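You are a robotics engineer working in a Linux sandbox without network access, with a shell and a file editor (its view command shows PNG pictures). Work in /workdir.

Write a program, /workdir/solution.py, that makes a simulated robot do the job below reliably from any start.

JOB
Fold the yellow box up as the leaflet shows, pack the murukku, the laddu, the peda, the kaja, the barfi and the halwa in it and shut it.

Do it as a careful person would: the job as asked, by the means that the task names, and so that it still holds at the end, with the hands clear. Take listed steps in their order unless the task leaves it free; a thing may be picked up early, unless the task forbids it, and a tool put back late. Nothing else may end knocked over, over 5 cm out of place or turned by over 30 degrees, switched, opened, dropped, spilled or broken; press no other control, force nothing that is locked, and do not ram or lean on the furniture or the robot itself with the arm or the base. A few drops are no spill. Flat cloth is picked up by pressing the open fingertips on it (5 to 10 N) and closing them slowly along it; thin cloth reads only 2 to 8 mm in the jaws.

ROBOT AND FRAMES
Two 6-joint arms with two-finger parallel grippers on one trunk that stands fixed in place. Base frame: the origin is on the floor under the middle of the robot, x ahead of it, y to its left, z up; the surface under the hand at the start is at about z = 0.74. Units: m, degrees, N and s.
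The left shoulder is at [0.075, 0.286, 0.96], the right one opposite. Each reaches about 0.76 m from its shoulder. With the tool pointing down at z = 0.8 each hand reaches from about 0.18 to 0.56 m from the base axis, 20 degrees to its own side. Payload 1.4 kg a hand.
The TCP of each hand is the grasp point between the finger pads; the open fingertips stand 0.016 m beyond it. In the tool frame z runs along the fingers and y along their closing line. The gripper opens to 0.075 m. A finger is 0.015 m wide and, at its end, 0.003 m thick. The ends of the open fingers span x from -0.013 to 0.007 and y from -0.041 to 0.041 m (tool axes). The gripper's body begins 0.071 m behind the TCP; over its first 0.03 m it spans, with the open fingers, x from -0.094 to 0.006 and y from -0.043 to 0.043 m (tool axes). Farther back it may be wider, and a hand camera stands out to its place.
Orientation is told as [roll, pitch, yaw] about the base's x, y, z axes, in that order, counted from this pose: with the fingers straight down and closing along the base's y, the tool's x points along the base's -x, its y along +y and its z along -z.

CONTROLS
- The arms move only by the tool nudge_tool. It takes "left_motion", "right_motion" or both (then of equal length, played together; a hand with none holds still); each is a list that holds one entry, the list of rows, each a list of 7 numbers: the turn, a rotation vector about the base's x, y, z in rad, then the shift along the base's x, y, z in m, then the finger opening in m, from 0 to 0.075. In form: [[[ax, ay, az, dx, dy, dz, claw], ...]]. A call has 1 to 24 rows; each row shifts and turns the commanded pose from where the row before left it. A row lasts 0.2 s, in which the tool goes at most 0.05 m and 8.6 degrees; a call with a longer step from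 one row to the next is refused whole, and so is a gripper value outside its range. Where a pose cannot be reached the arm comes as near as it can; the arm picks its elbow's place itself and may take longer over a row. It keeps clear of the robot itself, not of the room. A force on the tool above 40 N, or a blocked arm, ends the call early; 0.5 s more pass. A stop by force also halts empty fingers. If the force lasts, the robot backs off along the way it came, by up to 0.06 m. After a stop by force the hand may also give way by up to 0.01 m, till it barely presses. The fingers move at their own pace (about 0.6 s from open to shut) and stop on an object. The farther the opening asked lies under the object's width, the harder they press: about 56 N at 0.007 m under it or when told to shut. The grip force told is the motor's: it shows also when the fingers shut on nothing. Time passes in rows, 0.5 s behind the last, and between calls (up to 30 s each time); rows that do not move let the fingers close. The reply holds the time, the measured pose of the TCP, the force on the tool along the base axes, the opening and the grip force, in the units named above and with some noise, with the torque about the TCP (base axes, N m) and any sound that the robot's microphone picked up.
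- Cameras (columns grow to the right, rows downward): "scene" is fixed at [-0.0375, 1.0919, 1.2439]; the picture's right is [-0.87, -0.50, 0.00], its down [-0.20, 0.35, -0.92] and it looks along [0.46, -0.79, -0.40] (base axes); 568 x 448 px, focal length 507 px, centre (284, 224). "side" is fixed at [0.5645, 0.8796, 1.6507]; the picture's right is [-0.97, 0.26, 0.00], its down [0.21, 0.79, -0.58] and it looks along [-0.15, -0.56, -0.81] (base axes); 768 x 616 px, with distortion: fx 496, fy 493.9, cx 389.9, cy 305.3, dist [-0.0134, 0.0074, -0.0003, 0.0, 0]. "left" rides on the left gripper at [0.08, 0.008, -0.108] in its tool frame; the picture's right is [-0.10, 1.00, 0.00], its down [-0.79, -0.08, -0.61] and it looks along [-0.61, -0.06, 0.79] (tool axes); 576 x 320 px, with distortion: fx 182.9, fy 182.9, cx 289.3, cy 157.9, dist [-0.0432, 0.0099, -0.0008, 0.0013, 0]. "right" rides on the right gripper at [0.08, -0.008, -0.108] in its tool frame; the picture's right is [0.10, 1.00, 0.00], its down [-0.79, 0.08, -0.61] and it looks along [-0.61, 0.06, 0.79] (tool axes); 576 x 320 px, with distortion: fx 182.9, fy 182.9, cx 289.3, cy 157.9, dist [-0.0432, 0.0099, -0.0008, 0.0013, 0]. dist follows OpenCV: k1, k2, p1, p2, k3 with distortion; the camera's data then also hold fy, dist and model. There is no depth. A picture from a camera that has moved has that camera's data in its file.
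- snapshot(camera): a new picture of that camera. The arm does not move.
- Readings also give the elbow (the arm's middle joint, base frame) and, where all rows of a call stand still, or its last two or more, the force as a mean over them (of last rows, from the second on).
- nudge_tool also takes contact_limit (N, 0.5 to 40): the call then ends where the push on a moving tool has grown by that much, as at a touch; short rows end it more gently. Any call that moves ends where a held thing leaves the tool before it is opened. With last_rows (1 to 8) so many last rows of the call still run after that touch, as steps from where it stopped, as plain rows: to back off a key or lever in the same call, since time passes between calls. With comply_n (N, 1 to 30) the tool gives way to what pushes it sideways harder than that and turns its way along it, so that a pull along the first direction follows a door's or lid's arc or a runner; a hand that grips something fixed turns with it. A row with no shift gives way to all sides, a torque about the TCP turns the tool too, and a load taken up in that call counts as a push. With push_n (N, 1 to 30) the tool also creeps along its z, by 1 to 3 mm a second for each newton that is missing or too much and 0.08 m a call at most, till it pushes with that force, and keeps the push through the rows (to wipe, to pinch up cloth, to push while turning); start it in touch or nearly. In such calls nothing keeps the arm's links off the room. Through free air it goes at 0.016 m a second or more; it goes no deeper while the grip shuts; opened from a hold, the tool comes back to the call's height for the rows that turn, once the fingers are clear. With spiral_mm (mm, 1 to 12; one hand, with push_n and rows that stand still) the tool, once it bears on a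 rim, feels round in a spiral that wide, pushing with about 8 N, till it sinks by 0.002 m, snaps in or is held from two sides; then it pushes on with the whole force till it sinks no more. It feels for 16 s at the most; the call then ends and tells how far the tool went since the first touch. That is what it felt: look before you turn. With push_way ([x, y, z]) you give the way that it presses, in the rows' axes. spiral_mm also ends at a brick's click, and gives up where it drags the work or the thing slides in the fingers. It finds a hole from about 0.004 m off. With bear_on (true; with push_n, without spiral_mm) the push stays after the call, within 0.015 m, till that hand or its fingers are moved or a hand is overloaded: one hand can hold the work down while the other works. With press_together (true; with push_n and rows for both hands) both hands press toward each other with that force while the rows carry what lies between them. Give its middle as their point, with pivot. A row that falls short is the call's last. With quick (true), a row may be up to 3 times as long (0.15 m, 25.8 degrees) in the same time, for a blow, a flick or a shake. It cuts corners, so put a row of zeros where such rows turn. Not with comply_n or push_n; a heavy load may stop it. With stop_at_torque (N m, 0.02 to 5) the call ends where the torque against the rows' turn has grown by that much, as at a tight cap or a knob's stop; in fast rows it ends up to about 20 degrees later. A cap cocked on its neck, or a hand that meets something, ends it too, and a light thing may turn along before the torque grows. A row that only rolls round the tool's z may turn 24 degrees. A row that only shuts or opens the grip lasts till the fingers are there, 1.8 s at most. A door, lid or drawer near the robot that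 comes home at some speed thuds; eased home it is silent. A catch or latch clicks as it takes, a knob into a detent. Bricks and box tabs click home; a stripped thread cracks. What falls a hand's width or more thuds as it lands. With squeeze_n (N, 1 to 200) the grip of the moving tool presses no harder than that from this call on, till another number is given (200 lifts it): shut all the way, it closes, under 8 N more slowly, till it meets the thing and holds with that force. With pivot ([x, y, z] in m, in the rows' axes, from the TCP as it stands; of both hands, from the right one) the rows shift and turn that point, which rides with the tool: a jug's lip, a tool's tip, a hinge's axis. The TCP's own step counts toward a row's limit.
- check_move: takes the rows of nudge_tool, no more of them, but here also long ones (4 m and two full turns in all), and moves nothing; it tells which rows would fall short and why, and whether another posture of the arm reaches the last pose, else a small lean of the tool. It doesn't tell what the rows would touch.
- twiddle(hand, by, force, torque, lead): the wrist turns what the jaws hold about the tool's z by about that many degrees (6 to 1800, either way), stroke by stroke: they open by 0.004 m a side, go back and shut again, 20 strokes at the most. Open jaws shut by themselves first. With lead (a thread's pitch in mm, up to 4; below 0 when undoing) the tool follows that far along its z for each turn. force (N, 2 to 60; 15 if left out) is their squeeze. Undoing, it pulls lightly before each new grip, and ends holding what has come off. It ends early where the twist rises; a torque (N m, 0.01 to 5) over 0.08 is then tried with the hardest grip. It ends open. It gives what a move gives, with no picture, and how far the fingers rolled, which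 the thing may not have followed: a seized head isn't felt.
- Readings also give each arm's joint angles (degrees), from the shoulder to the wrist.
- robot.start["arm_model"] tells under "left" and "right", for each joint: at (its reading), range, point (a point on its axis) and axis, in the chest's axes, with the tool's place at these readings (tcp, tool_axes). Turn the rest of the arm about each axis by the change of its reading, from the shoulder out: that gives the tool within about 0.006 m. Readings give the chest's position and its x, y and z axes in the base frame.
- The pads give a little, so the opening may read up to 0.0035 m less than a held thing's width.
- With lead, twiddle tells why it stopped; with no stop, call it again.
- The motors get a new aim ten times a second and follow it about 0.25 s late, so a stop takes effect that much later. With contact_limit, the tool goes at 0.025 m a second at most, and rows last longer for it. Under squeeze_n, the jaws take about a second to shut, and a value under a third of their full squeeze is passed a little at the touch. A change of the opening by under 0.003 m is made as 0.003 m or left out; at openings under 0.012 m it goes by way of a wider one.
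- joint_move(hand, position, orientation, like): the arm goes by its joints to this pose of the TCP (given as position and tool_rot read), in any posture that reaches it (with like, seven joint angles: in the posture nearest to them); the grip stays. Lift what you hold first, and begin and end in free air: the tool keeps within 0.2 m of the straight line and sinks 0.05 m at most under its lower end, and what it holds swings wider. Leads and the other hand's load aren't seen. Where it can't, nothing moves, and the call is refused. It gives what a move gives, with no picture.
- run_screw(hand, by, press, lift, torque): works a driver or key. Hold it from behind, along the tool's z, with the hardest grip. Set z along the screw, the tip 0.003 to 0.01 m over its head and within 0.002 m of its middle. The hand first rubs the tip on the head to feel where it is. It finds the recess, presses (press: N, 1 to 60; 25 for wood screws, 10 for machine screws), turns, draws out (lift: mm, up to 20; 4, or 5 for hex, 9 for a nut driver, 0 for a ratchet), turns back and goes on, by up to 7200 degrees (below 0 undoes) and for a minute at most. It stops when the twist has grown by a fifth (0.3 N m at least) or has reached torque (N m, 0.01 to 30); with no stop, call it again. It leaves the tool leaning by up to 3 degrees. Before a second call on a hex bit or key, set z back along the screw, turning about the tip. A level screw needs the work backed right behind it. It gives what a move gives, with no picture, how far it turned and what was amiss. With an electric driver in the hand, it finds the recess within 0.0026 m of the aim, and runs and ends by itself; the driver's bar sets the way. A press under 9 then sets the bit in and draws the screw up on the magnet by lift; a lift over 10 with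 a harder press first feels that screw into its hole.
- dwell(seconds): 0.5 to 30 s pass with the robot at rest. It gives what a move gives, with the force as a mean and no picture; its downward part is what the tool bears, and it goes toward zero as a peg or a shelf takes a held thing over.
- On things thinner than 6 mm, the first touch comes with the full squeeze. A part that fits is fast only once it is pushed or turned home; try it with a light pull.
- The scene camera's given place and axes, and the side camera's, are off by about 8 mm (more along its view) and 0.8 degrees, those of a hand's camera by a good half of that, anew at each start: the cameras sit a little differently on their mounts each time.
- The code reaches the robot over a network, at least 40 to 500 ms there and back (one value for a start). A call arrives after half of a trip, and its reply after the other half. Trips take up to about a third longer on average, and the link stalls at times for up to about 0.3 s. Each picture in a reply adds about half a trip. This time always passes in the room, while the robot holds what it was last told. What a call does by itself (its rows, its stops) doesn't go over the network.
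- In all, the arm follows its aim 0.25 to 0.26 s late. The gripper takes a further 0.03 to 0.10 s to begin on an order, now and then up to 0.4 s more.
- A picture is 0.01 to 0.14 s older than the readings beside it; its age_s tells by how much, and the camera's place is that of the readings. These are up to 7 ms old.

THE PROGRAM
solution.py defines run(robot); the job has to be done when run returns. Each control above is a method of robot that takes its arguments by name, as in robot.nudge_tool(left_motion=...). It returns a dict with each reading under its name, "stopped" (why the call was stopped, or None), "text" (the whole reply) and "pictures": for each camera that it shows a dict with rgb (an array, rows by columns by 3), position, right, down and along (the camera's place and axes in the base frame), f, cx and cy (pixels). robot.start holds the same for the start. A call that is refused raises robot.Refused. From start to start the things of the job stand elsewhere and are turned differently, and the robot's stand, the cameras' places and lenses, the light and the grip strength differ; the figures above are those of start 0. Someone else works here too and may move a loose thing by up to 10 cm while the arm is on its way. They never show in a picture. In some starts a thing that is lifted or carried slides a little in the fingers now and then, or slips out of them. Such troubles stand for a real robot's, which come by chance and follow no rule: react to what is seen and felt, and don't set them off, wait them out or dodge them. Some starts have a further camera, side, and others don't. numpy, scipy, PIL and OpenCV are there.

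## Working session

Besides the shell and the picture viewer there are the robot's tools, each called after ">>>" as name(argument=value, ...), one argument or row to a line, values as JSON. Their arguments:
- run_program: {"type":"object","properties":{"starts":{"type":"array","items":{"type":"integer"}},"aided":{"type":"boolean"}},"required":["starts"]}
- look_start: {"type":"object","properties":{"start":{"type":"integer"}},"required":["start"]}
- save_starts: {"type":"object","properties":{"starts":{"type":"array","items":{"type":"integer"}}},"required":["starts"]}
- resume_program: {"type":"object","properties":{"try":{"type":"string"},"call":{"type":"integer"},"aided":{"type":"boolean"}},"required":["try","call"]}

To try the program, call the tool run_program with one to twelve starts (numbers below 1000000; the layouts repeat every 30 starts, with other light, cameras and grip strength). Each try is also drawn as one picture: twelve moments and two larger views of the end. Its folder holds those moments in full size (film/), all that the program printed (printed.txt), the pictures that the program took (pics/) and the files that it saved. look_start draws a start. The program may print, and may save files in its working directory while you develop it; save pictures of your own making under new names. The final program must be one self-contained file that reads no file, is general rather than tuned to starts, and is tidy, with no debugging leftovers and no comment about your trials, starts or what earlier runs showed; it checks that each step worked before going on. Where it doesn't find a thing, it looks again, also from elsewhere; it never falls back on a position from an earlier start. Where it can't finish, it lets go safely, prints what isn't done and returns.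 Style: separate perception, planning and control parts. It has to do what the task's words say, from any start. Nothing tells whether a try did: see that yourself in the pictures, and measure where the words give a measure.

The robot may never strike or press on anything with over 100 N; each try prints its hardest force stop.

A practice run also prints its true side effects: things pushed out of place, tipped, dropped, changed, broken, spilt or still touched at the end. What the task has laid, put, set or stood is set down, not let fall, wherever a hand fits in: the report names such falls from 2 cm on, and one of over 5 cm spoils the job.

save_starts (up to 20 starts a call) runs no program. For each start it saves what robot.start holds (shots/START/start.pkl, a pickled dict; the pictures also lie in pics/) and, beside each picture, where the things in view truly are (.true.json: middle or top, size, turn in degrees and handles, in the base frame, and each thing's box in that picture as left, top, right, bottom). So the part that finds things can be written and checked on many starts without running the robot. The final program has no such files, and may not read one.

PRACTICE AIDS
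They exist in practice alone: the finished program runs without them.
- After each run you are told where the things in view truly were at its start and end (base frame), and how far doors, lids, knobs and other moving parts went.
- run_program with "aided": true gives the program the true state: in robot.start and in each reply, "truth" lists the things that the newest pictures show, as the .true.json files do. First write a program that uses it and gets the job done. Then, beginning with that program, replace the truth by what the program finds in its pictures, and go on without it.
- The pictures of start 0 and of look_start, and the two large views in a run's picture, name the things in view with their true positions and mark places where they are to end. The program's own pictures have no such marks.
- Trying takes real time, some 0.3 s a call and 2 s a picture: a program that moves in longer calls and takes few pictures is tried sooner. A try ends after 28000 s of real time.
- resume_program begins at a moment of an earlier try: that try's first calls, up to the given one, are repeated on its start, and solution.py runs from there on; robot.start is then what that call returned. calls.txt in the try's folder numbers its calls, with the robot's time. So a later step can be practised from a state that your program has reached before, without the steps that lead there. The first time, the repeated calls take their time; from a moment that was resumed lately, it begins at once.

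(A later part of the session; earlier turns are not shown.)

```bash
cd /workdir; python3 -c "
import pickle,numpy as np,cv2
ims=[]
for s in [9,12,10,7]:
    d=pickle.load(open(f'shots/{s}/start.pkl','rb'))['pictures']
    im=d['scene']['rgb'][110:448,0:300]
    ims.append(cv2.resize(im,None,fx=2.6,fy=2.6,interpolation=cv2.INTER_CUBIC))
M=np.vstack([np.hstack(ims[:2]),np.hstack(ims[2:])])
M=np.clip(M*1.5,0,255).astype(np.uint8)
cv2.imwrite('view/a.png',M[:,:,::-1])
"; python3 - <<'E'
import json,glob
names={}
for s in range(30):
    for f in glob.glob(f'/workdir/shots/{s}/pics/*.true.json'):
        for t in json.load(open(f))['things']:
            names.setdefault(t['name'],[]).append((s,t))
for n,v in names.items():
    print(n,len(set(a for a,b in v)),{k:x for k,x in v[0][1].items() if k!='box'},v[0][0])
E
```

```text
yellow box 30 {'name': 'yellow box', 'centre': [0.322, 0.145, 0.741], 'size': [0.193, 0.173, 0.003], 'yaw': -96.0, 'tilt': 0, 'foot_top_z': [0.74, 0.743]} 0
murukku 30 {'name': 'murukku', 'centre': [0.346, -0.096, 0.753], 'size': [0.05, 0.05, 0.017], 'yaw': -106.0, 'tilt': 0, 'foot_top_z': [0.744, 0.761]} 0
yellow box inside 30 {'name': 'yellow box inside', 'top': [0.323, 0.144, 0.743], 'size': [0.166, 0.136], 'yaw': -96.0} 0
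laddu 30 {'name': 'laddu', 'centre': [0.344, -0.186, 0.761], 'size': [0.037, 0.037, 0.034], 'yaw': -99.0, 'tilt': 0, 'foot_top_z': [0.744, 0.778]} 0
peda 30 {'name': 'peda', 'centre': [0.432, -0.097, 0.753], 'size': [0.042, 0.042, 0.018], 'yaw': -92.0, 'tilt': 0, 'foot_top_z': [0.744, 0.762]} 0
kaja 30 {'name': 'kaja', 'centre': [0.43, -0.187, 0.753], 'size': [0.038, 0.029, 0.019], 'yaw': -85.0, 'tilt': 0, 'foot_top_z': [0.744, 0.763]} 0
barfi 30 {'name': 'barfi', 'centre': [0.518, -0.099, 0.753], 'size': [0.04, 0.04, 0.018], 'yaw': -78.0, 'tilt': 0, 'foot_top_z': [0.744, 0.762]} 0
halwa 30 {'name': 'halwa', 'centre': [0.516, -0.189, 0.754], 'size': [0.044, 0.03, 0.02], 'yaw': -71.0, 'tilt': 0, 'foot_top_z': [0.744, 0.764]} 0
yellow box right side 30 {'name': 'yellow box right side', 'centre': [0.309, 0.023, 0.741], 'moves': 'turns', 'axis': [-0.99, 0.1, 0.0], 'pivot': [0.312, 0.049, 0.741], 'now': 0.0, 'shut_open': [90.0, 0.0]} 0
pink tray 17 {'name': 'pink tray', 'centre': [0.431, -0.142, 0.747], 'size': [0.2, 0.28, 0.014], 'yaw': -91.0, 'tilt': 0, 'foot_top_z': [0.74, 0.754]} 0
yellow box right front ear 30 {'name': 'yellow box right front ear', 'centre': [0.197, 0.035, 0.741], 'handles': [[0.175, 0.041, 0.741]], 'moves': 'turns', 'axis': [0.1, 0.99, 0.0], 'pivot': [0.226, 0.031, 0.741], 'now': -0.0, 'shut_open': [90.0, 0.0]} 0
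yellow box front wall 30 {'name': 'yellow box front wall', 'centre': [0.21, 0.156, 0.741], 'moves': 'turns', 'axis': [0.1, 0.99, 0.0], 'pivot': [0.235, 0.153, 0.741], 'now': -0.0, 'shut_open': [90.0, 0.0]} 0
yellow box wall top 30 {'name': 'yellow box wall top', 'centre': [0.181, 0.159, 0.741], 'moves': 'turns', 'axis': [0.1, 0.99, 0.0], 'pivot': [0.185, 0.159, 0.741], 'now': -0.0, 'shut_open': [90.0, 0.0]} 0
yellow box inner wall 29 {'name': 'yellow box inner wall', 'centre': [0.153, 0.162, 0.741], 'handles': [[0.136, 0.164, 0.741]], 'moves': 'turns', 'axis': [0.1, 0.99, 0.0], 'pivot': [0.178, 0.159, 0.741], 'now': -0.0, 'shut_open': [90.0, 0.0]} 0
yellow box right back ear 8 {'name': 'yellow box right back ear', 'centre': [0.42, 0.012, 0.741], 'handles': [[0.443, 0.014, 0.741]], 'moves': 'turns', 'axis': [-0.1, -0.99, 0.0], 'pivot': [0.392, 0.014, 0.741], 'now': 0.0, 'shut_open': [90.0, 0.0]} 0
dishcloth 12 {'name': 'dishcloth', 'centre': [0.356, -0.447, 0.759], 'corners': [[0.295, -0.516, 0.777], [0.465, -0.524, 0.755], [0.5, -0.372, 0.741], [0.286, -0.363, 0.753]], 'top_z': 0.801, 'own_corners': [[0.314, -0.424, 0.741], [0.311, -0.503, 0.747], [0.453, -0.494, 0.742], [0.5, -0.372, 0.741]], 'lies_open': 0.27} 0
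yellow box back wall 12 {'name': 'yellow box back wall', 'centre': [0.401, 0.278, 0.741], 'moves': 'turns', 'axis': [0.37, -0.93, 0.0], 'pivot': [0.377, 0.269, 0.741], 'now': -0.0, 'shut_open': [90.0, 0.0]} 1
yellow box right lid wing 1 {'name': 'yellow box right lid wing', 'centre': [0.545, 0.215, 0.741], 'handles': [[0.561, 0.205, 0.741]], 'moves': 'turns', 'axis': [-0.93, -0.37, 0.0], 'pivot': [0.534, 0.232, 0.741], 'now': 0.0, 'shut_open': [90.0, 0.0]} 1
yellow box left front ear 24 {'name': 'yellow box left front ear', 'centre': [0.33, 0.305, 0.741], 'handles': [[0.307, 0.295, 0.741]], 'moves': 'turns', 'axis': [0.02, 1.0, 0.0], 'pivot': [0.36, 0.305, 0.741], 'now': -0.0, 'shut_open': [90.0, 0.0]} 2
yellow box left side 17 {'name': 'yellow box left side', 'centre': [0.443, 0.303, 0.741], 'moves': 'turns', 'axis': [1.0, -0.02, 0.0], 'pivot': [0.442, 0.277, 0.741], 'now': 0.0, 'shut_open': [90.0, 0.0]} 2
```

View /workdir/view/a.png

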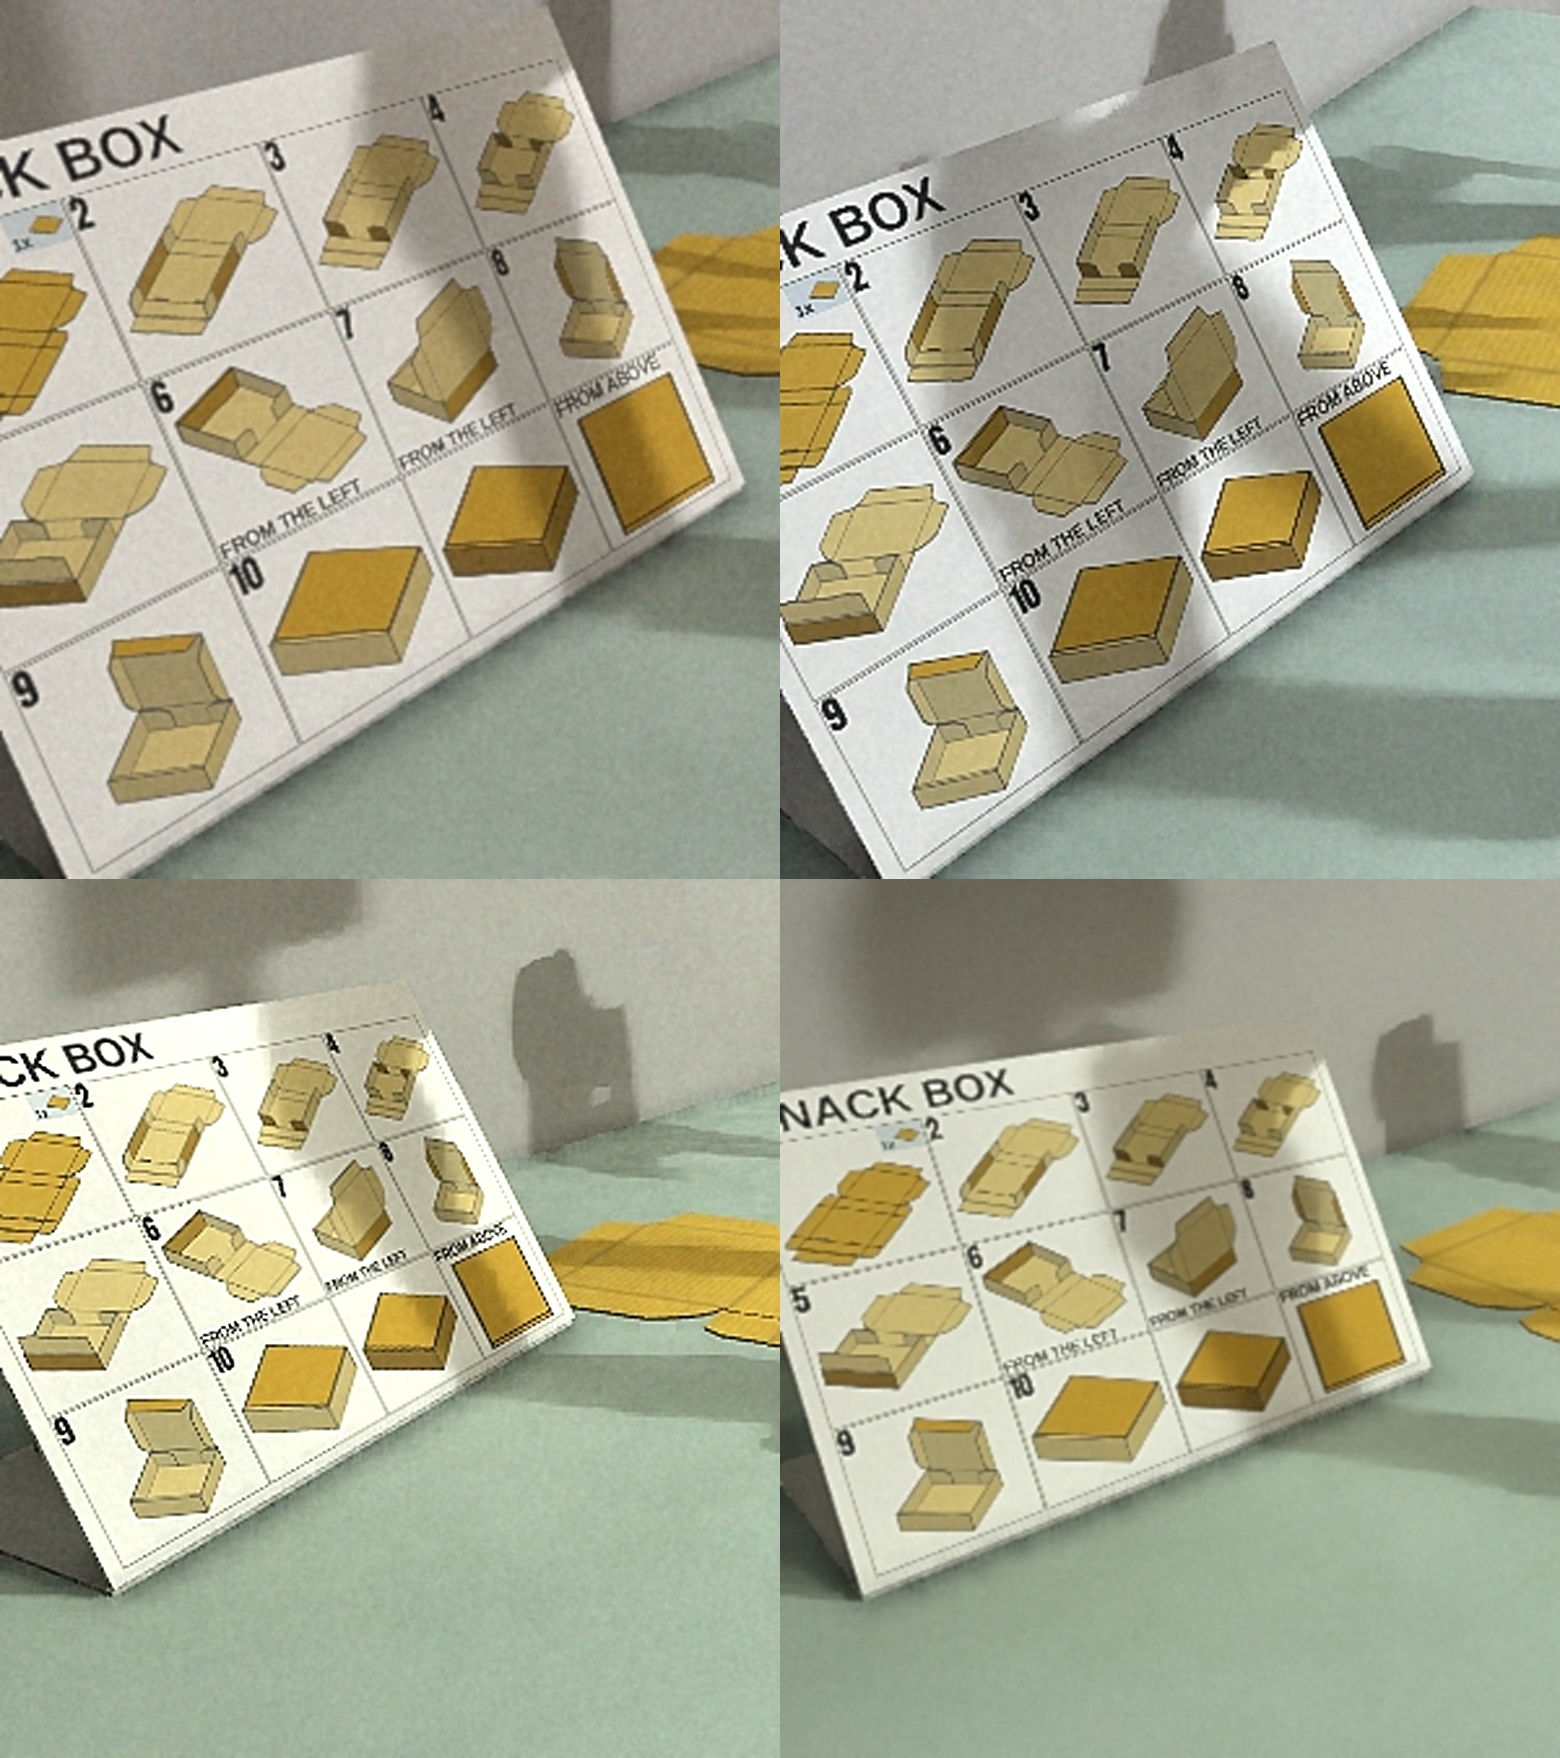

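```bash
cd /workdir
cat > tools/rect.py <<'E'
import pickle,json,glob,numpy as np,cv2
def proj(p,P):
    R=np.array([p['right'],p['down'],p['along']]); c=(P-p['position'])@R.T
    x=c[...,0]/c[...,2]; y=c[...,1]/c[...,2]
    if 'dist' in p:
        k1,k2,p1,p2,k3=p['dist']; r2=x*x+y*y; g=1+k1*r2+k2*r2**2+k3*r2**3
        x,y=x*g+2*p1*x*y+p2*(r2+2*x*x), y*g+p1*(r2+2*y*y)+2*p2*x*y
    return np.stack([p['f']*x+p['cx'],p.get('fy',p['f'])*y+p['cy']],-1)
def truth(s):
    th={}
    for f in glob.glob(f'/workdir/shots/{s}/pics/*.true.json'):
        for t in json.load(open(f))['things']: th[t['name']]=t
    return th
def rect(s,cam,res=0.0005):
    p=pickle.load(open(f'/workdir/shots/{s}/start.pkl','rb'))['pictures'][cam]
    t=truth(s)['yellow box']; a=np.radians(t['yaw']+90); c=np.array(t['centre'])
    u,v=np.meshgrid(np.arange(-0.26,0.42,res),np.arange(0.19,-0.19,-res))
    P=np.stack([c[0]+u*np.cos(a)-v*np.sin(a),c[1]+u*np.sin(a)+v*np.cos(a),u*0+0.743],-1)
    m=proj(p,P).astype(np.float32)
    return cv2.remap(p['rgb'],m[...,0]-0.5,m[...,1]-0.5,cv2.INTER_CUBIC)
if __name__=='__main__':
    M=np.vstack([rect(13,'side'),rect(10,'side')])
    cv2.imwrite('/workdir/view/a.png',np.clip(M[:,:,::-1]*1.4,0,255))
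E
python3 tools/rect.py
```

```text
[ WARN:0@0.246] global loadsave.cpp:1063 imwrite_ Unsupported depth image for selected encoder is fallbacked to CV_8U.
```

View /workdir/view/a.png

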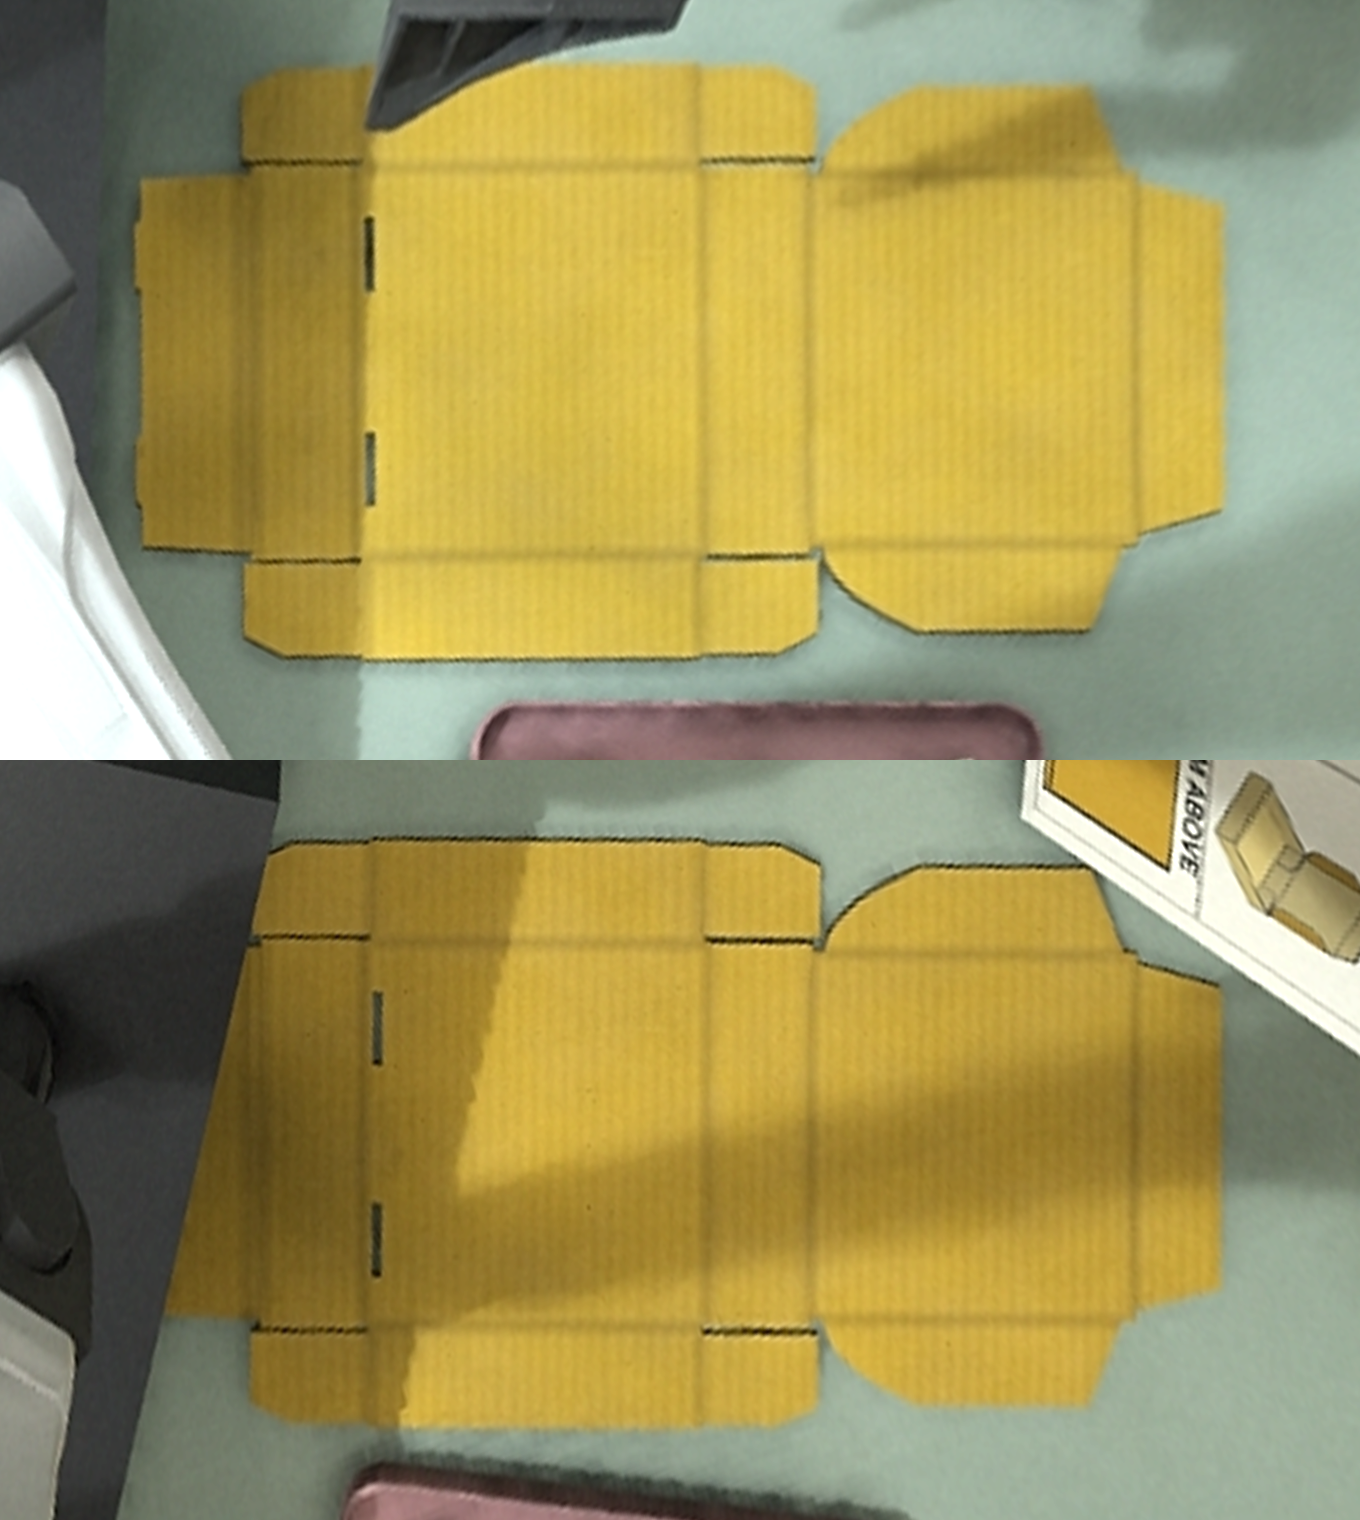

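```bash
cd /workdir; mkdir -p dev; cat > dev/lib0.py <<'E'
import time, json, pickle
import numpy as np
from scipy.spatial.transform import Rotation as Rot
R0 = np.diag([-1.0, 1.0, -1.0])
def rpy2R(r): return Rot.from_euler('xyz', r, degrees=True).as_matrix() @ R0
def R2rpy(R): return Rot.from_matrix(R @ R0).as_euler('xyz', degrees=True)
np.set_printoptions(precision=4, suppress=True, linewidth=200)
class Bot:
    def __init__(s, robot):
        s.r = robot; s.last = robot.start
        s.p = {h: np.array(s.last[h+'_position']) for h in ('left','right')}
        s.R = {h: rpy2R(s.last[h+'_tool_rot']) for h in ('left','right')}
        s.g = {h: s.last[h+'_grip_width'] for h in ('left','right')}
    def go(s, h, p=None, rpy=None, g=None, step=0.03, still=0, **kw):
        p = s.p[h] if p is None else np.array(p); R = s.R[h] if rpy is None else rpy2R(rpy); g = s.g[h] if g is None else g
        rv = Rot.from_matrix(R @ s.R[h].T).as_rotvec(); d = p - s.p[h]
        n = max(1, int(np.ceil(max(np.linalg.norm(d)/step, np.linalg.norm(rv)/0.14))))
        rows = [[*map(float, rv/n), *map(float, d/n), float(g)]]*n + [[0,0,0,0,0,0,float(g)]]*still
        while rows:
            t0=time.time()
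            s.last = s.r.nudge_tool(**{h+'_motion': [rows[:24]]}, **kw); rows = rows[24:]
        s.p[h], s.R[h], s.g[h] = p, R, g
        print(h, 'cmd', p, 'got', np.array(s.last[h+'_position'])-p, s.last[h+'_tool_rot'], 'F', s.last[h+'_force'], s.last[h+'_joint angles'], s.last['stopped'], 't',s.last['t'],'real %.1f'%(time.time()-t0), list(s.last['pictures']))
        return s.last
E
cat dev/lib0.py > solution.py; cat >> solution.py <<'E'
def run(robot):
    print([m for m in dir(robot) if not m.startswith('_')])
    print(robot.start.get('truth'))
    b = Bot(robot)
    r=b.go('left',[0.30,0.15,0.95],[0,0,0]); print(r['text']); print(r.keys())
    b.go('left',still=3)
    b.go('left',still=3)
    b.go('left',[0.25,0.15,0.90],[0,30,0]); 
    t0=time.time(); r=robot.snapshot(camera='left'); print(time.time()-t0, r['text'], r.keys()); print(r.get('truth'))
    b.go('left',[0.40,0.15,0.90],[0,30,0]); r=robot.snapshot(camera='left'); print(r.get('truth'))
    b.go('left',[0.50,0.15,0.90],[0,10,0]); r=robot.snapshot(camera='left'); print(r.get('truth'))
    r=robot.check_move(left_motion=[[[0,0,0,0.4,0,0,0.075]]]); print(r)
    # look at left gripper with right cam
    b.go('left',[0.38,0.08,0.85],[0,0,0],g=0.0)
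    b.go('right',[0.40,-0.05,0.95],[0,0,90]); robot.snapshot(camera='right')
    b.go('left',[0.38,0.08,0.85],[0,0,90],g=0.0); robot.snapshot(camera='right')
    b.go('left',[0.20,0.62,1.08],[0,0,30],g=0.0); robot.snapshot(camera='scene')
    b.go('left',[0.20,0.62,1.08],[0,0,120],g=0.0); robot.snapshot(camera='scene')
    b.go('left',g=0.075,still=4); robot.snapshot(camera='scene')
E
```

```text
(no output)
```

>>> run_program(
  starts=[0],
  aided=true,
)

```text
start 0: the program ran to its end; ended at 31 s after 21 calls; force stops 0; side effects: none; picture: runs/003_start0/film.png
truly, at the start (base frame, m): yellow box middle [0.322, 0.145, 0.741], turned -96.0 degrees; murukku middle [0.346, -0.096, 0.753], turned -106.0 degrees; yellow box inside top [0.323, 0.144, 0.743], turned -96.0 degrees; laddu middle [0.344, -0.186, 0.761], turned -99.0 degrees; peda middle [0.432, -0.097, 0.753], turned -92.0 degrees; kaja middle [0.43, -0.187, 0.753], turned -85.0 degrees; barfi middle [0.518, -0.099, 0.753], turned -78.0 degrees; halwa middle [0.516, -0.189, 0.754], turned -71.0 degrees; yellow box right side middle [0.309, 0.023, 0.741], turned to 0.0 degrees (shut 90.0, open 0.0); pink tray middle [0.431, -0.142, 0.747], turned -91.0 degrees; yellow box right front ear middle [0.197, 0.035, 0.741], turned to -0.0 degrees (shut 90.0, open 0.0); yellow box front wall middle [0.21, 0.156, 0.741], turned to -0.0 degrees (shut 90.0, open 0.0); yellow box wall top middle [0.181, 0.159, 0.741], turned to -0.0 degrees (shut 90.0, open 0.0); yellow box inner wall middle [0.153, 0.162, 0.741], turned to -0.0 degrees (shut 90.0, open 0.0); yellow box right back ear middle [0.42, 0.012, 0.741], turned to 0.0 degrees (shut 90.0, open 0.0); dishcloth middle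 [0.356, -0.447, 0.759], its own corners [[0.314, -0.424, 0.741], [0.311, -0.503, 0.747], [0.453, -0.494, 0.742], [0.5, -0.372, 0.741]], 27% lying open
truly, at the end (base frame, m): yellow box middle [0.322, 0.145, 0.741], turned -96.0 degrees; murukku middle [0.346, -0.096, 0.753], turned -106.0 degrees; yellow box inside top [0.323, 0.144, 0.743], turned -96.0 degrees; laddu middle [0.344, -0.186, 0.761], turned -99.0 degrees; peda middle [0.432, -0.097, 0.753], turned -92.0 degrees; kaja middle [0.43, -0.187, 0.753], turned -85.0 degrees; barfi middle [0.518, -0.099, 0.753], turned -78.0 degrees; halwa middle [0.516, -0.189, 0.754], turned -71.0 degrees; pink tray middle [0.431, -0.142, 0.747], turned -91.0 degrees; yellow box right back ear middle [0.42, 0.012, 0.741], turned to 0.0 degrees (shut 90.0, open 0.0); yellow box right side middle [0.309, 0.023, 0.741], turned to 0.0 degrees (shut 90.0, open 0.0); yellow box right lid wing middle [0.532, 0.011, 0.741], turned to 0.0 degrees (shut 90.0, open 0.0); yellow box right front ear middle [0.197, 0.035, 0.741], turned to -0.0 degrees (shut 90.0, open 0.0); yellow box back wall middle [0.433, 0.133, 0.741], turned to -0.0 degrees (shut 90.0, open 0.0); yellow box lid middle [0.54, 0.122, 0.741], turned to 0.0 degrees (shut 90.0, open 0.0); yellow box left front ear middle [0.222, 0.277, 0.741], turned to -0.0 degrees (shut 90.0, open 0.0)
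truly, parts that move: yellow box right side turns from 90 (shut) to 0 (open) degrees: 0 at the start, 0 to 0 on the way, 0 at the end; yellow box right front ear turns from 90 (shut) to 0 (open) degrees: -0 at the start, -0 to -0 on the way, -0 at the end; yellow box front wall turns from 90 (shut) to 0 (open) degrees: -0 at the start, -0 to -0 on the way, -0 at the end; yellow box wall top turns from 90 (shut) to 0 (open) degrees: -0 at the start, -0 to -0 on the way, -0 at the end; yellow box inner wall turns from 90 (shut) to 0 (open) degrees: -0 at the start, -0 to -0 on the way, -0 at the end; yellow box right back ear turns from 90 (shut) to 0 (open) degrees: 0 at the start, 0 to 0 on the way, 0 at the end; yellow box left side turns from 90 (shut) to 0 (open) degrees: 0 at the start, 0 to 0 on the way, 0 at the end; yellow box back wall turns from 90 (shut) to 0 (open) degrees: -0 at the start, -0 to -0 on the way, -0 at the end
, 0.0], 'pivot': [0.408, 0.136, 0.741], 'now': -0.0, 'shut_open': [90.0, 0.0]}, {'name': 'yellow box left back ear', 'centre': [0.445, 0.255, 0.741], 'handles': [[0.466, 0.242, 0.741]], 'moves': 'turns', 'axis': [-0.1, -0.99, 0.0], 'pivot': [0.417, 0.258, 0.741], 'now': 0.0, 'shut_open': [90.0, 0.0]}, {'name': 'yellow box left side', 'centre': [0.334, 0.266, 0.741], 'moves': 'turns', 'axis': [0.99, -0.1, 0.0], 'pivot': [0.331, 0.241, 0.741], 'now': 0.0, 'shut_open': [90.0, 0.0]}, {'name': 'yellow box right back ear', 'centre': [0.42, 0.012, 0.741], 'handles': [[0.443, 0.014, 0.741]], 'moves': 'turns', 'axis': [-0.1, -0.99, 0.0], 'pivot': [0.392, 0.014, 0.741], 'now': 0.0, 'shut_open': [90.0, 0.0]}, {'name': 'yellow box lid', 'centre': [0.54, 0.122, 0.741], 'moves': 'turns', 'axis': [-0.1, -0.99, 0.0], 'pivot': [0.458, 0.131, 0.741], 'now':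 0.0, 'shut_open': [90.0, 0.0]}, {'name': 'yellow box right side', 'centre': [0.309, 0.023, 0.741], 'moves': 'turns', 'axis': [-0.99, 0.1, 0.0], 'pivot': [0.312, 0.049, 0.741], 'now': 0.0, 'shut_open': [90.0, 0.0]}, {'name': 'yellow box left lid wing', 'centre': [0.554, 0.233, 0.741], 'handles': [[0.568, 0.247, 0.741]], 'moves': 'turns', 'axis': [0.99, -0.1, 0.0], 'pivot': [0.549, 0.214, 0.741], 'now': 0.0, 'shut_open': [90.0, 0.0]}, {'name': 'yellow box right lid wing', 'centre': [0.532, 0.011, 0.741], 'handles': [[0.542, -0.005, 0.741]], 'moves': 'turns', 'axis': [-0.99, 0.1, 0.0], 'pivot': [0.53, 0.031, 0.741], 'now': 0.0, 'shut_open': [90.0, 0.0]}], 'pictures': {}}
left cmd [0.38 0.08 0.85] got [-0.0945  0.0049 -0.0034] [0.7, 2.9, -1.4] F [2.0, -1.4, -0.3] [38.2, 25.2, 0.0, 105.6, 52.0, 88.8, 36.8] None t 12.7 real 1.0 []
right cmd [ 0.4  -0.05  0.95] got [-0.0245 -0.0534  0.0127] [-0.2, -0.7, 62.2] F [-2.2, -2.2, -1.9] [35.0, 31.0, 0.0, 68.9, 79.5, 89.9, -27.3] None t 15.4 real 1.5 []
left cmd [0.38 0.08 0.85] got [-0.089   0.0009 -0.003 ] [1.2, -0.3, 80.4] F [0.9, -1.0, -0.2] [36.2, 14.0, 0.0, 120.4, 46.7, 89.7, 116.6] None t 19.0 real 1.7 []
left cmd [0.2  0.62 1.08] got [-0.0537 -0.1028 -0.0469] [0.9, -0.5, 33.9] F [0.0, -2.0, -2.1] [-62.8, 0.1, 0.0, 92.3, 86.7, 90.6, -28.8] None t 23.9 real 2.3 []
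left cmd [0.2  0.62 1.08] got [-0.0511 -0.0955 -0.0466] [-0.1, -0.9, 120.0] F [0.9, 1.0, 1.7] [-75.3, 0.2, 0.0, 92.1, 87.1, 90.5, 44.7] None t 27.5 real 1.9 []
left cmd [0.2  0.62 1.08] got [-0.0508 -0.0967 -0.0477] [0.0, -0.7, 121.9] F [-0.5, 1.2, 1.1] [-75.5, -0.1, 0.0, 92.6, 87.0, 90.5, 46.4] None t 30.1 real 1.2 []
```

```bash
cd /workdir; ls runs runs/*/ runs/*/pics; cut -c1-420 runs/003_start0/printed.txt; cut -c1-200 runs/003_start0/calls.txt
```

```text
runs:
003_start0

runs/003_start0/:
calls.txt
film
film.png
pics
printed.txt
solution.py

runs/003_start0/pics:
000_left.json
000_left.png
000_right.json
000_right.png
000_scene.json
000_scene.png
000_side.json
000_side.png
006_left.json
006_left.png
008_left.json
008_left.png
010_left.json
010_left.png
015_right.json
015_right.png
018_right.json
018_right.png
020_scene.json
020_scene.png
022_scene.json
022_scene.png
024_scene.json
024_scene.png
['Refused', 'start']
[{'name': 'yellow box', 'centre': [0.322, 0.145, 0.741], 'size': [0.193, 0.173, 0.003], 'yaw': -96.0, 'tilt': 0, 'foot_top_z': [0.74, 0.743]}, {'name': 'murukku', 'centre': [0.346, -0.096, 0.753], 'size': [0.05, 0.05, 0.017], 'yaw': -106.0, 'tilt': 0, 'foot_top_z': [0.744, 0.761]}, {'name': 'yellow box inside', 'top': [0.323, 0.144, 0.743], 'size': [0.166, 0.136], 'yaw': -96.0}, {'name': 'laddu', 'centre': [0.344, -0
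left cmd [0.3  0.15 0.95] got [-0.0031 -0.0009 -0.0007] [1.1, 1.4, 1.1] F [2.4, -1.2, 0.4] [28.3, 12.1, 0.0, 98.4, 71.3, 90.3, 29.4] None t 1.5 real 0.8 []
t: 1.5
left_position: [0.2969, 0.1491, 0.9493]
left_tool_rot: [1.1, 1.4, 1.1]
left_force: [2.4, -1.2, 0.4]
left_moment: [-0.02, 0.02, 0.08]
left_grip_width: 0.075
left_grasp_force: 0.1
left_joint angles: [28.3, 12.1, 0.0, 98.4, 71.3, 90.3, 29.4]
left_elbow: [0.127, 0.2641, 1.2179]
right_position: [0.3246, -0.2258, 0.9862]
right_tool_rot: [0.1, 0.0, 0.4]
right_force: [-0.5, -1.1, 0.6]
right_moment: [-0.01, 0.01, 0.0]
right_grip_width: 0.075
right_grasp_force: 0.1
right_joint angles: [13.6, 9.9, 0.0, 92.5, 77.6, 89.9, 13.1]
right_elbow: [0.1231, -0.285, 1.2199]
left joints allow a turn about the tool's z of: [150.0, -90.0]
chest position: [-0.0001, -0.0, 0.9599]
chest axes: [[1.0, 0.0, 0.0], [0.0, 1.0, 0.0], [0.0, 0.0, 1.0]]
dict_keys(['stopped', 'text', 't', 'left_position', 'left_tool_rot', 'left_force', 'left_moment', 'left_grip_width', 'left_grasp_force', 'left_joint angles', 'left_elbow', 'right_position', 'right_tool_rot', 'right_force', 'right_moment', 'right_grip_width', 'right_grasp_force', 'right_joint angles', 'right_elbow', "left joints allow a turn about the tool's z of", 'chest position', 'chest axes', 'truth', 'pictures'])
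left cmd [0.3  0.15 0.95] got [-0.0002 -0.0016 -0.0015] [0.8, 0.8, 0.3] F [2.2, -1.2, 0.3] [28.2, 12.1, 0.0, 98.4, 70.5, 90.3, 28.5] None t 3.1 real 0.8 []
left cmd [0.3  0.15 0.95] got [-0.0003 -0.0015 -0.0015] [0.8, 0.8, 0.3] F [2.0, -0.9, 0.4] [28.2, 12.1, 0.0, 98.5, 70.5, 90.3, 28.5] None t 4.7 real 0.8 []
left cmd [0.25 0.15 0.9 ] got [ 0.0028 -0.0002 -0.0025] [1.1, 27.6, 0.3] F [-1.2, -0.2, -1.0] [26.3, 28.3, 0.0, 99.1, 78.1, 79.0, 23.9] None t 6.2 real 0.9 []
0.5858466625213623 taken dict_keys(['stopped', 'text', 'taken', 'truth', 'pictures'])
[{'name': 'yellow box', 'centre': [0.322, 0.145, 0.741], 'size': [0.193, 0.173, 0.003], 'yaw': -96.0, 'tilt': 0, 'foot_top_z': [0.74, 0.743]}, {'name': 'murukku', 'centre': [0.346, -0.096, 0.753], 'size': [0.05, 0.05, 0.017], 'yaw': -106.0, 'tilt': 0, 'foot_top_z': [0.744, 0.761]}, {'name': 'yellow box inside', 'top': [0.323, 0.144, 0.743], 'size': [0.166, 0.136], 'yaw': -96.0}, {'name': 'laddu', 'centre': [0.344, -0
left cmd [0.4  0.15 0.9 ] got [-0.0888 -0.0059 -0.001 ] [-0.9, 28.4, 0.2] F [-2.3, 0.5, -0.9] [22.5, 40.2, 0.0, 80.0, 86.1, 78.6, 20.2] None t 8.1 real 0.8 []
[{'name': 'yellow box', 'centre': [0.322, 0.145, 0.741], 'size': [0.193, 0.173, 0.003], 'yaw': -96.0, 'tilt': 0, 'foot_top_z': [0.74, 0.743]}, {'name': 'murukku', 'centre': [0.346, -0.096, 0.753], 'size': [0.05, 0.05, 0.017], 'yaw': -106.0, 'tilt': 0, 'foot_top_z': [0.744, 0.761]}, {'name': 'yellow box inside', 'top': [0.323, 0.144, 0.743], 'size': [0.166, 0.136], 'yaw': -96.0}, {'name': 'laddu', 'centre': [0.344, -0
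left cmd [0.5  0.15 0.9 ] got [-0.0971 -0.0041  0.008 ] [-0.6, 10.8, 0.2] F [-2.8, 0.7, 0.0] [20.0, 44.4, 0.0, 62.2, 83.3, 85.8, 20.0] None t 10.2 real 1.1 []
[{'name': 'yellow box', 'centre': [0.322, 0.145, 0.741], 'size': [0.193, 0.173, 0.003], 'yaw': -96.0, 'tilt': 0, 'foot_top_z': [0.74, 0.743]}, {'name': 'murukku', 'centre': [0.346, -0.096, 0.753], 'size': [0.05, 0.05, 0.017], 'yaw': -106.0, 'tilt': 0, 'foot_top_z': [0.744, 0.761]}, {'name': 'yellow box inside', 'top': [0.323, 0.144, 0.743], 'size': [0.166, 0.136], 'yaw': -96.0}, {'name': 'laddu', 'centre': [0.344, -0
{'stopped': None, 'text': 'left hand would fall short: row 1 (row 1: joint 4 at its end (1 is at the shoulder); short by 0.376 m and 0.0 degrees; no clear posture reaches the last pose from here)', 'left hand would fall short': 'row 1 (row 1: joint 4 at its end (1 is at the shoulder); short by 0.376 m and 0.0 degrees; no clear posture reaches the last pose from here)', 'truth': [{'name': 'yellow box', 'centre': [0.32
left cmd [0.38 0.08 0.85] got [-0.0945  0.0049 -0.0034] [0.7, 2.9, -1.4] F [2.0, -1.4, -0.3] [38.2, 25.2, 0.0, 105.6, 52.0, 88.8, 36.8] None t 12.7 real 1.0 []
right cmd [ 0.4  -0.05  0.95] got [-0.0245 -0.0534  0.0127] [-0.2, -0.7, 62.2] F [-2.2, -2.2, -1.9] [35.0, 31.0, 0.0, 68.9, 79.5, 89.9, -27.3] None t 15.4 real 1.5 []
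left cmd [0.38 0.08 0.85] got [-0.089   0.0009 -0.003 ] [1.2, -0.3, 80.4] F [0.9, -1.0, -0.2] [36.2, 14.0, 0.0, 120.4, 46.7, 89.7, 116.6] None t 19.0 real 1.7 []
left cmd [0.2  0.62 1.08] got [-0.0537 -0.1028 -0.0469] [0.9, -0.5, 33.9] F [0.0, -2.0, -2.1] [-62.8, 0.1, 0.0, 92.3, 86.7, 90.6, -28.8] None t 23.9 real 2.3 []
left cmd [0.2  0.62 1.08] got [-0.0511 -0.0955 -0.0466] [-0.1, -0.9, 120.0] F [0.9, 1.0, 1.7] [-75.3, 0.2, 0.0, 92.1, 87.1, 90.5, 44.7] None t 27.5 real 1.9 []
left cmd [0.2  0.62 1.08] got [-0.0508 -0.0967 -0.0477] [0.0, -0.7, 121.9] F [-0.5, 1.2, 1.1] [-75.5, -0.1, 0.0, 92.6, 87.0, 90.5, 46.4] None t 30.1 real 1.2 []
1 1.5 s nudge_tool
2 3.1 s nudge_tool
3 4.7 s nudge_tool
4 6.2 s nudge_tool
5 6.5 s snapshot
6 8.1 s nudge_tool
7 8.4 s snapshot
8 10.2 s nudge_tool
9 10.4 s snapshot
10 10.9 s check_move
11 12.7 s nudge_tool
12 15.4 s nudge_tool
13 15.7 s snapshot
14 19.0 s nudge_tool
15 19.3 s snapshot
16 23.9 s nudge_tool
17 24.1 s snapshot
18 27.5 s nudge_tool
19 27.8 s snapshot
20 30.1 s nudge_tool
21 30.4 s snapshot
```

View /workdir/runs/003_start0/film.png

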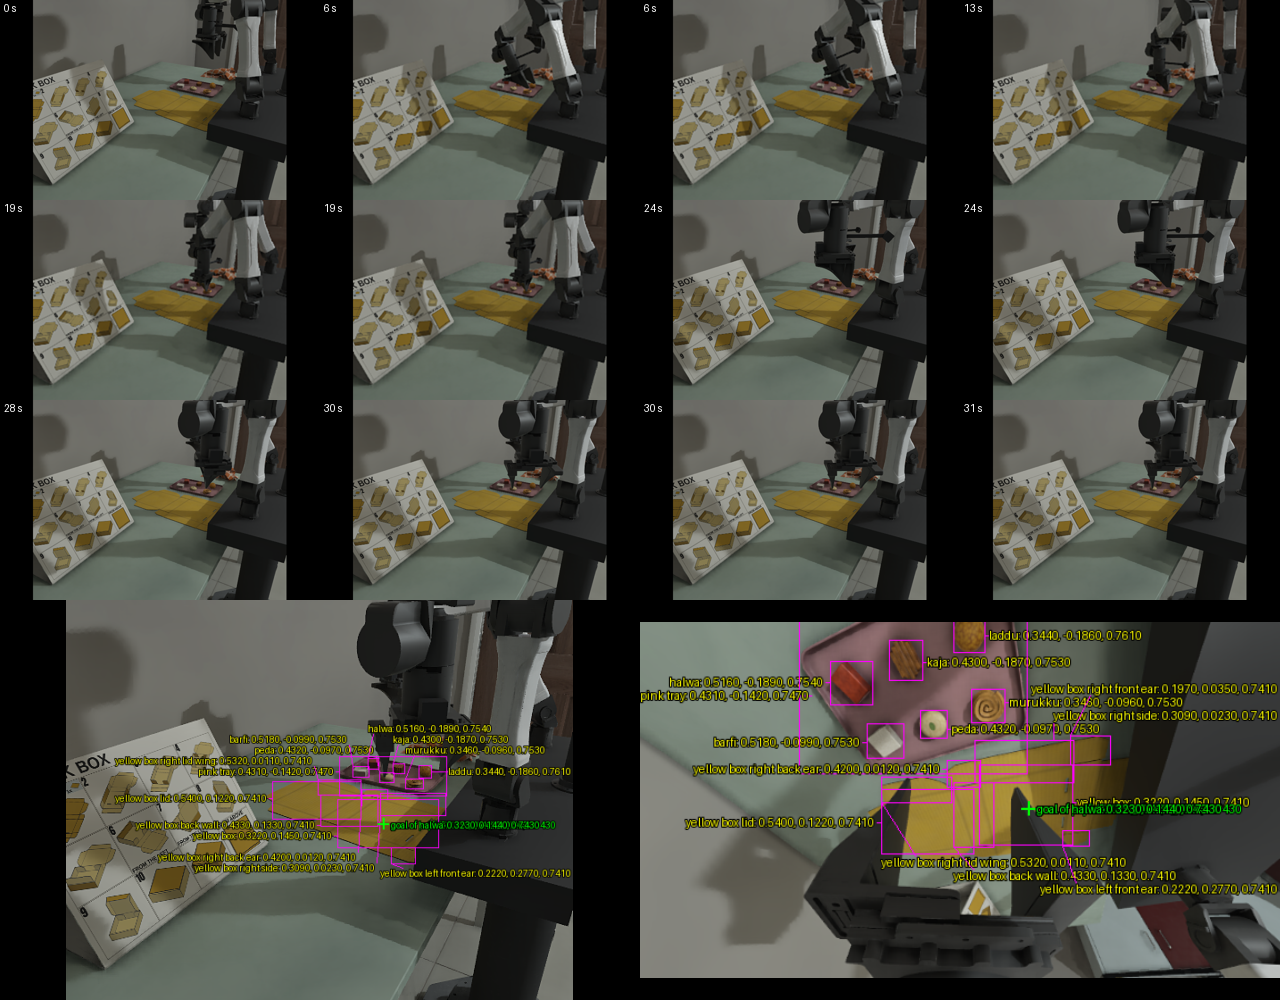

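```bash
cd /workdir; python3 -c "
import cv2,numpy as np
P='runs/003_start0/pics/'
a=[cv2.resize(cv2.imread(P+n+'_scene.png')[0:260,270:520],None,fx=2.5,fy=2.5,interpolation=cv2.INTER_CUBIC) for n in ['020','022','024']]
a=np.hstack(a); a=(255*(a/255.)**0.55).astype(np.uint8)
b=[cv2.resize(cv2.imread(P+n+'.png'),(625,347)) for n in ['006_left','010_left','018_right']]
b=(255*(np.hstack(b)/255.)**0.7).astype(np.uint8)
cv2.imwrite('view/a.png',np.vstack([a,b]))
"
```

```text
(no output)
```

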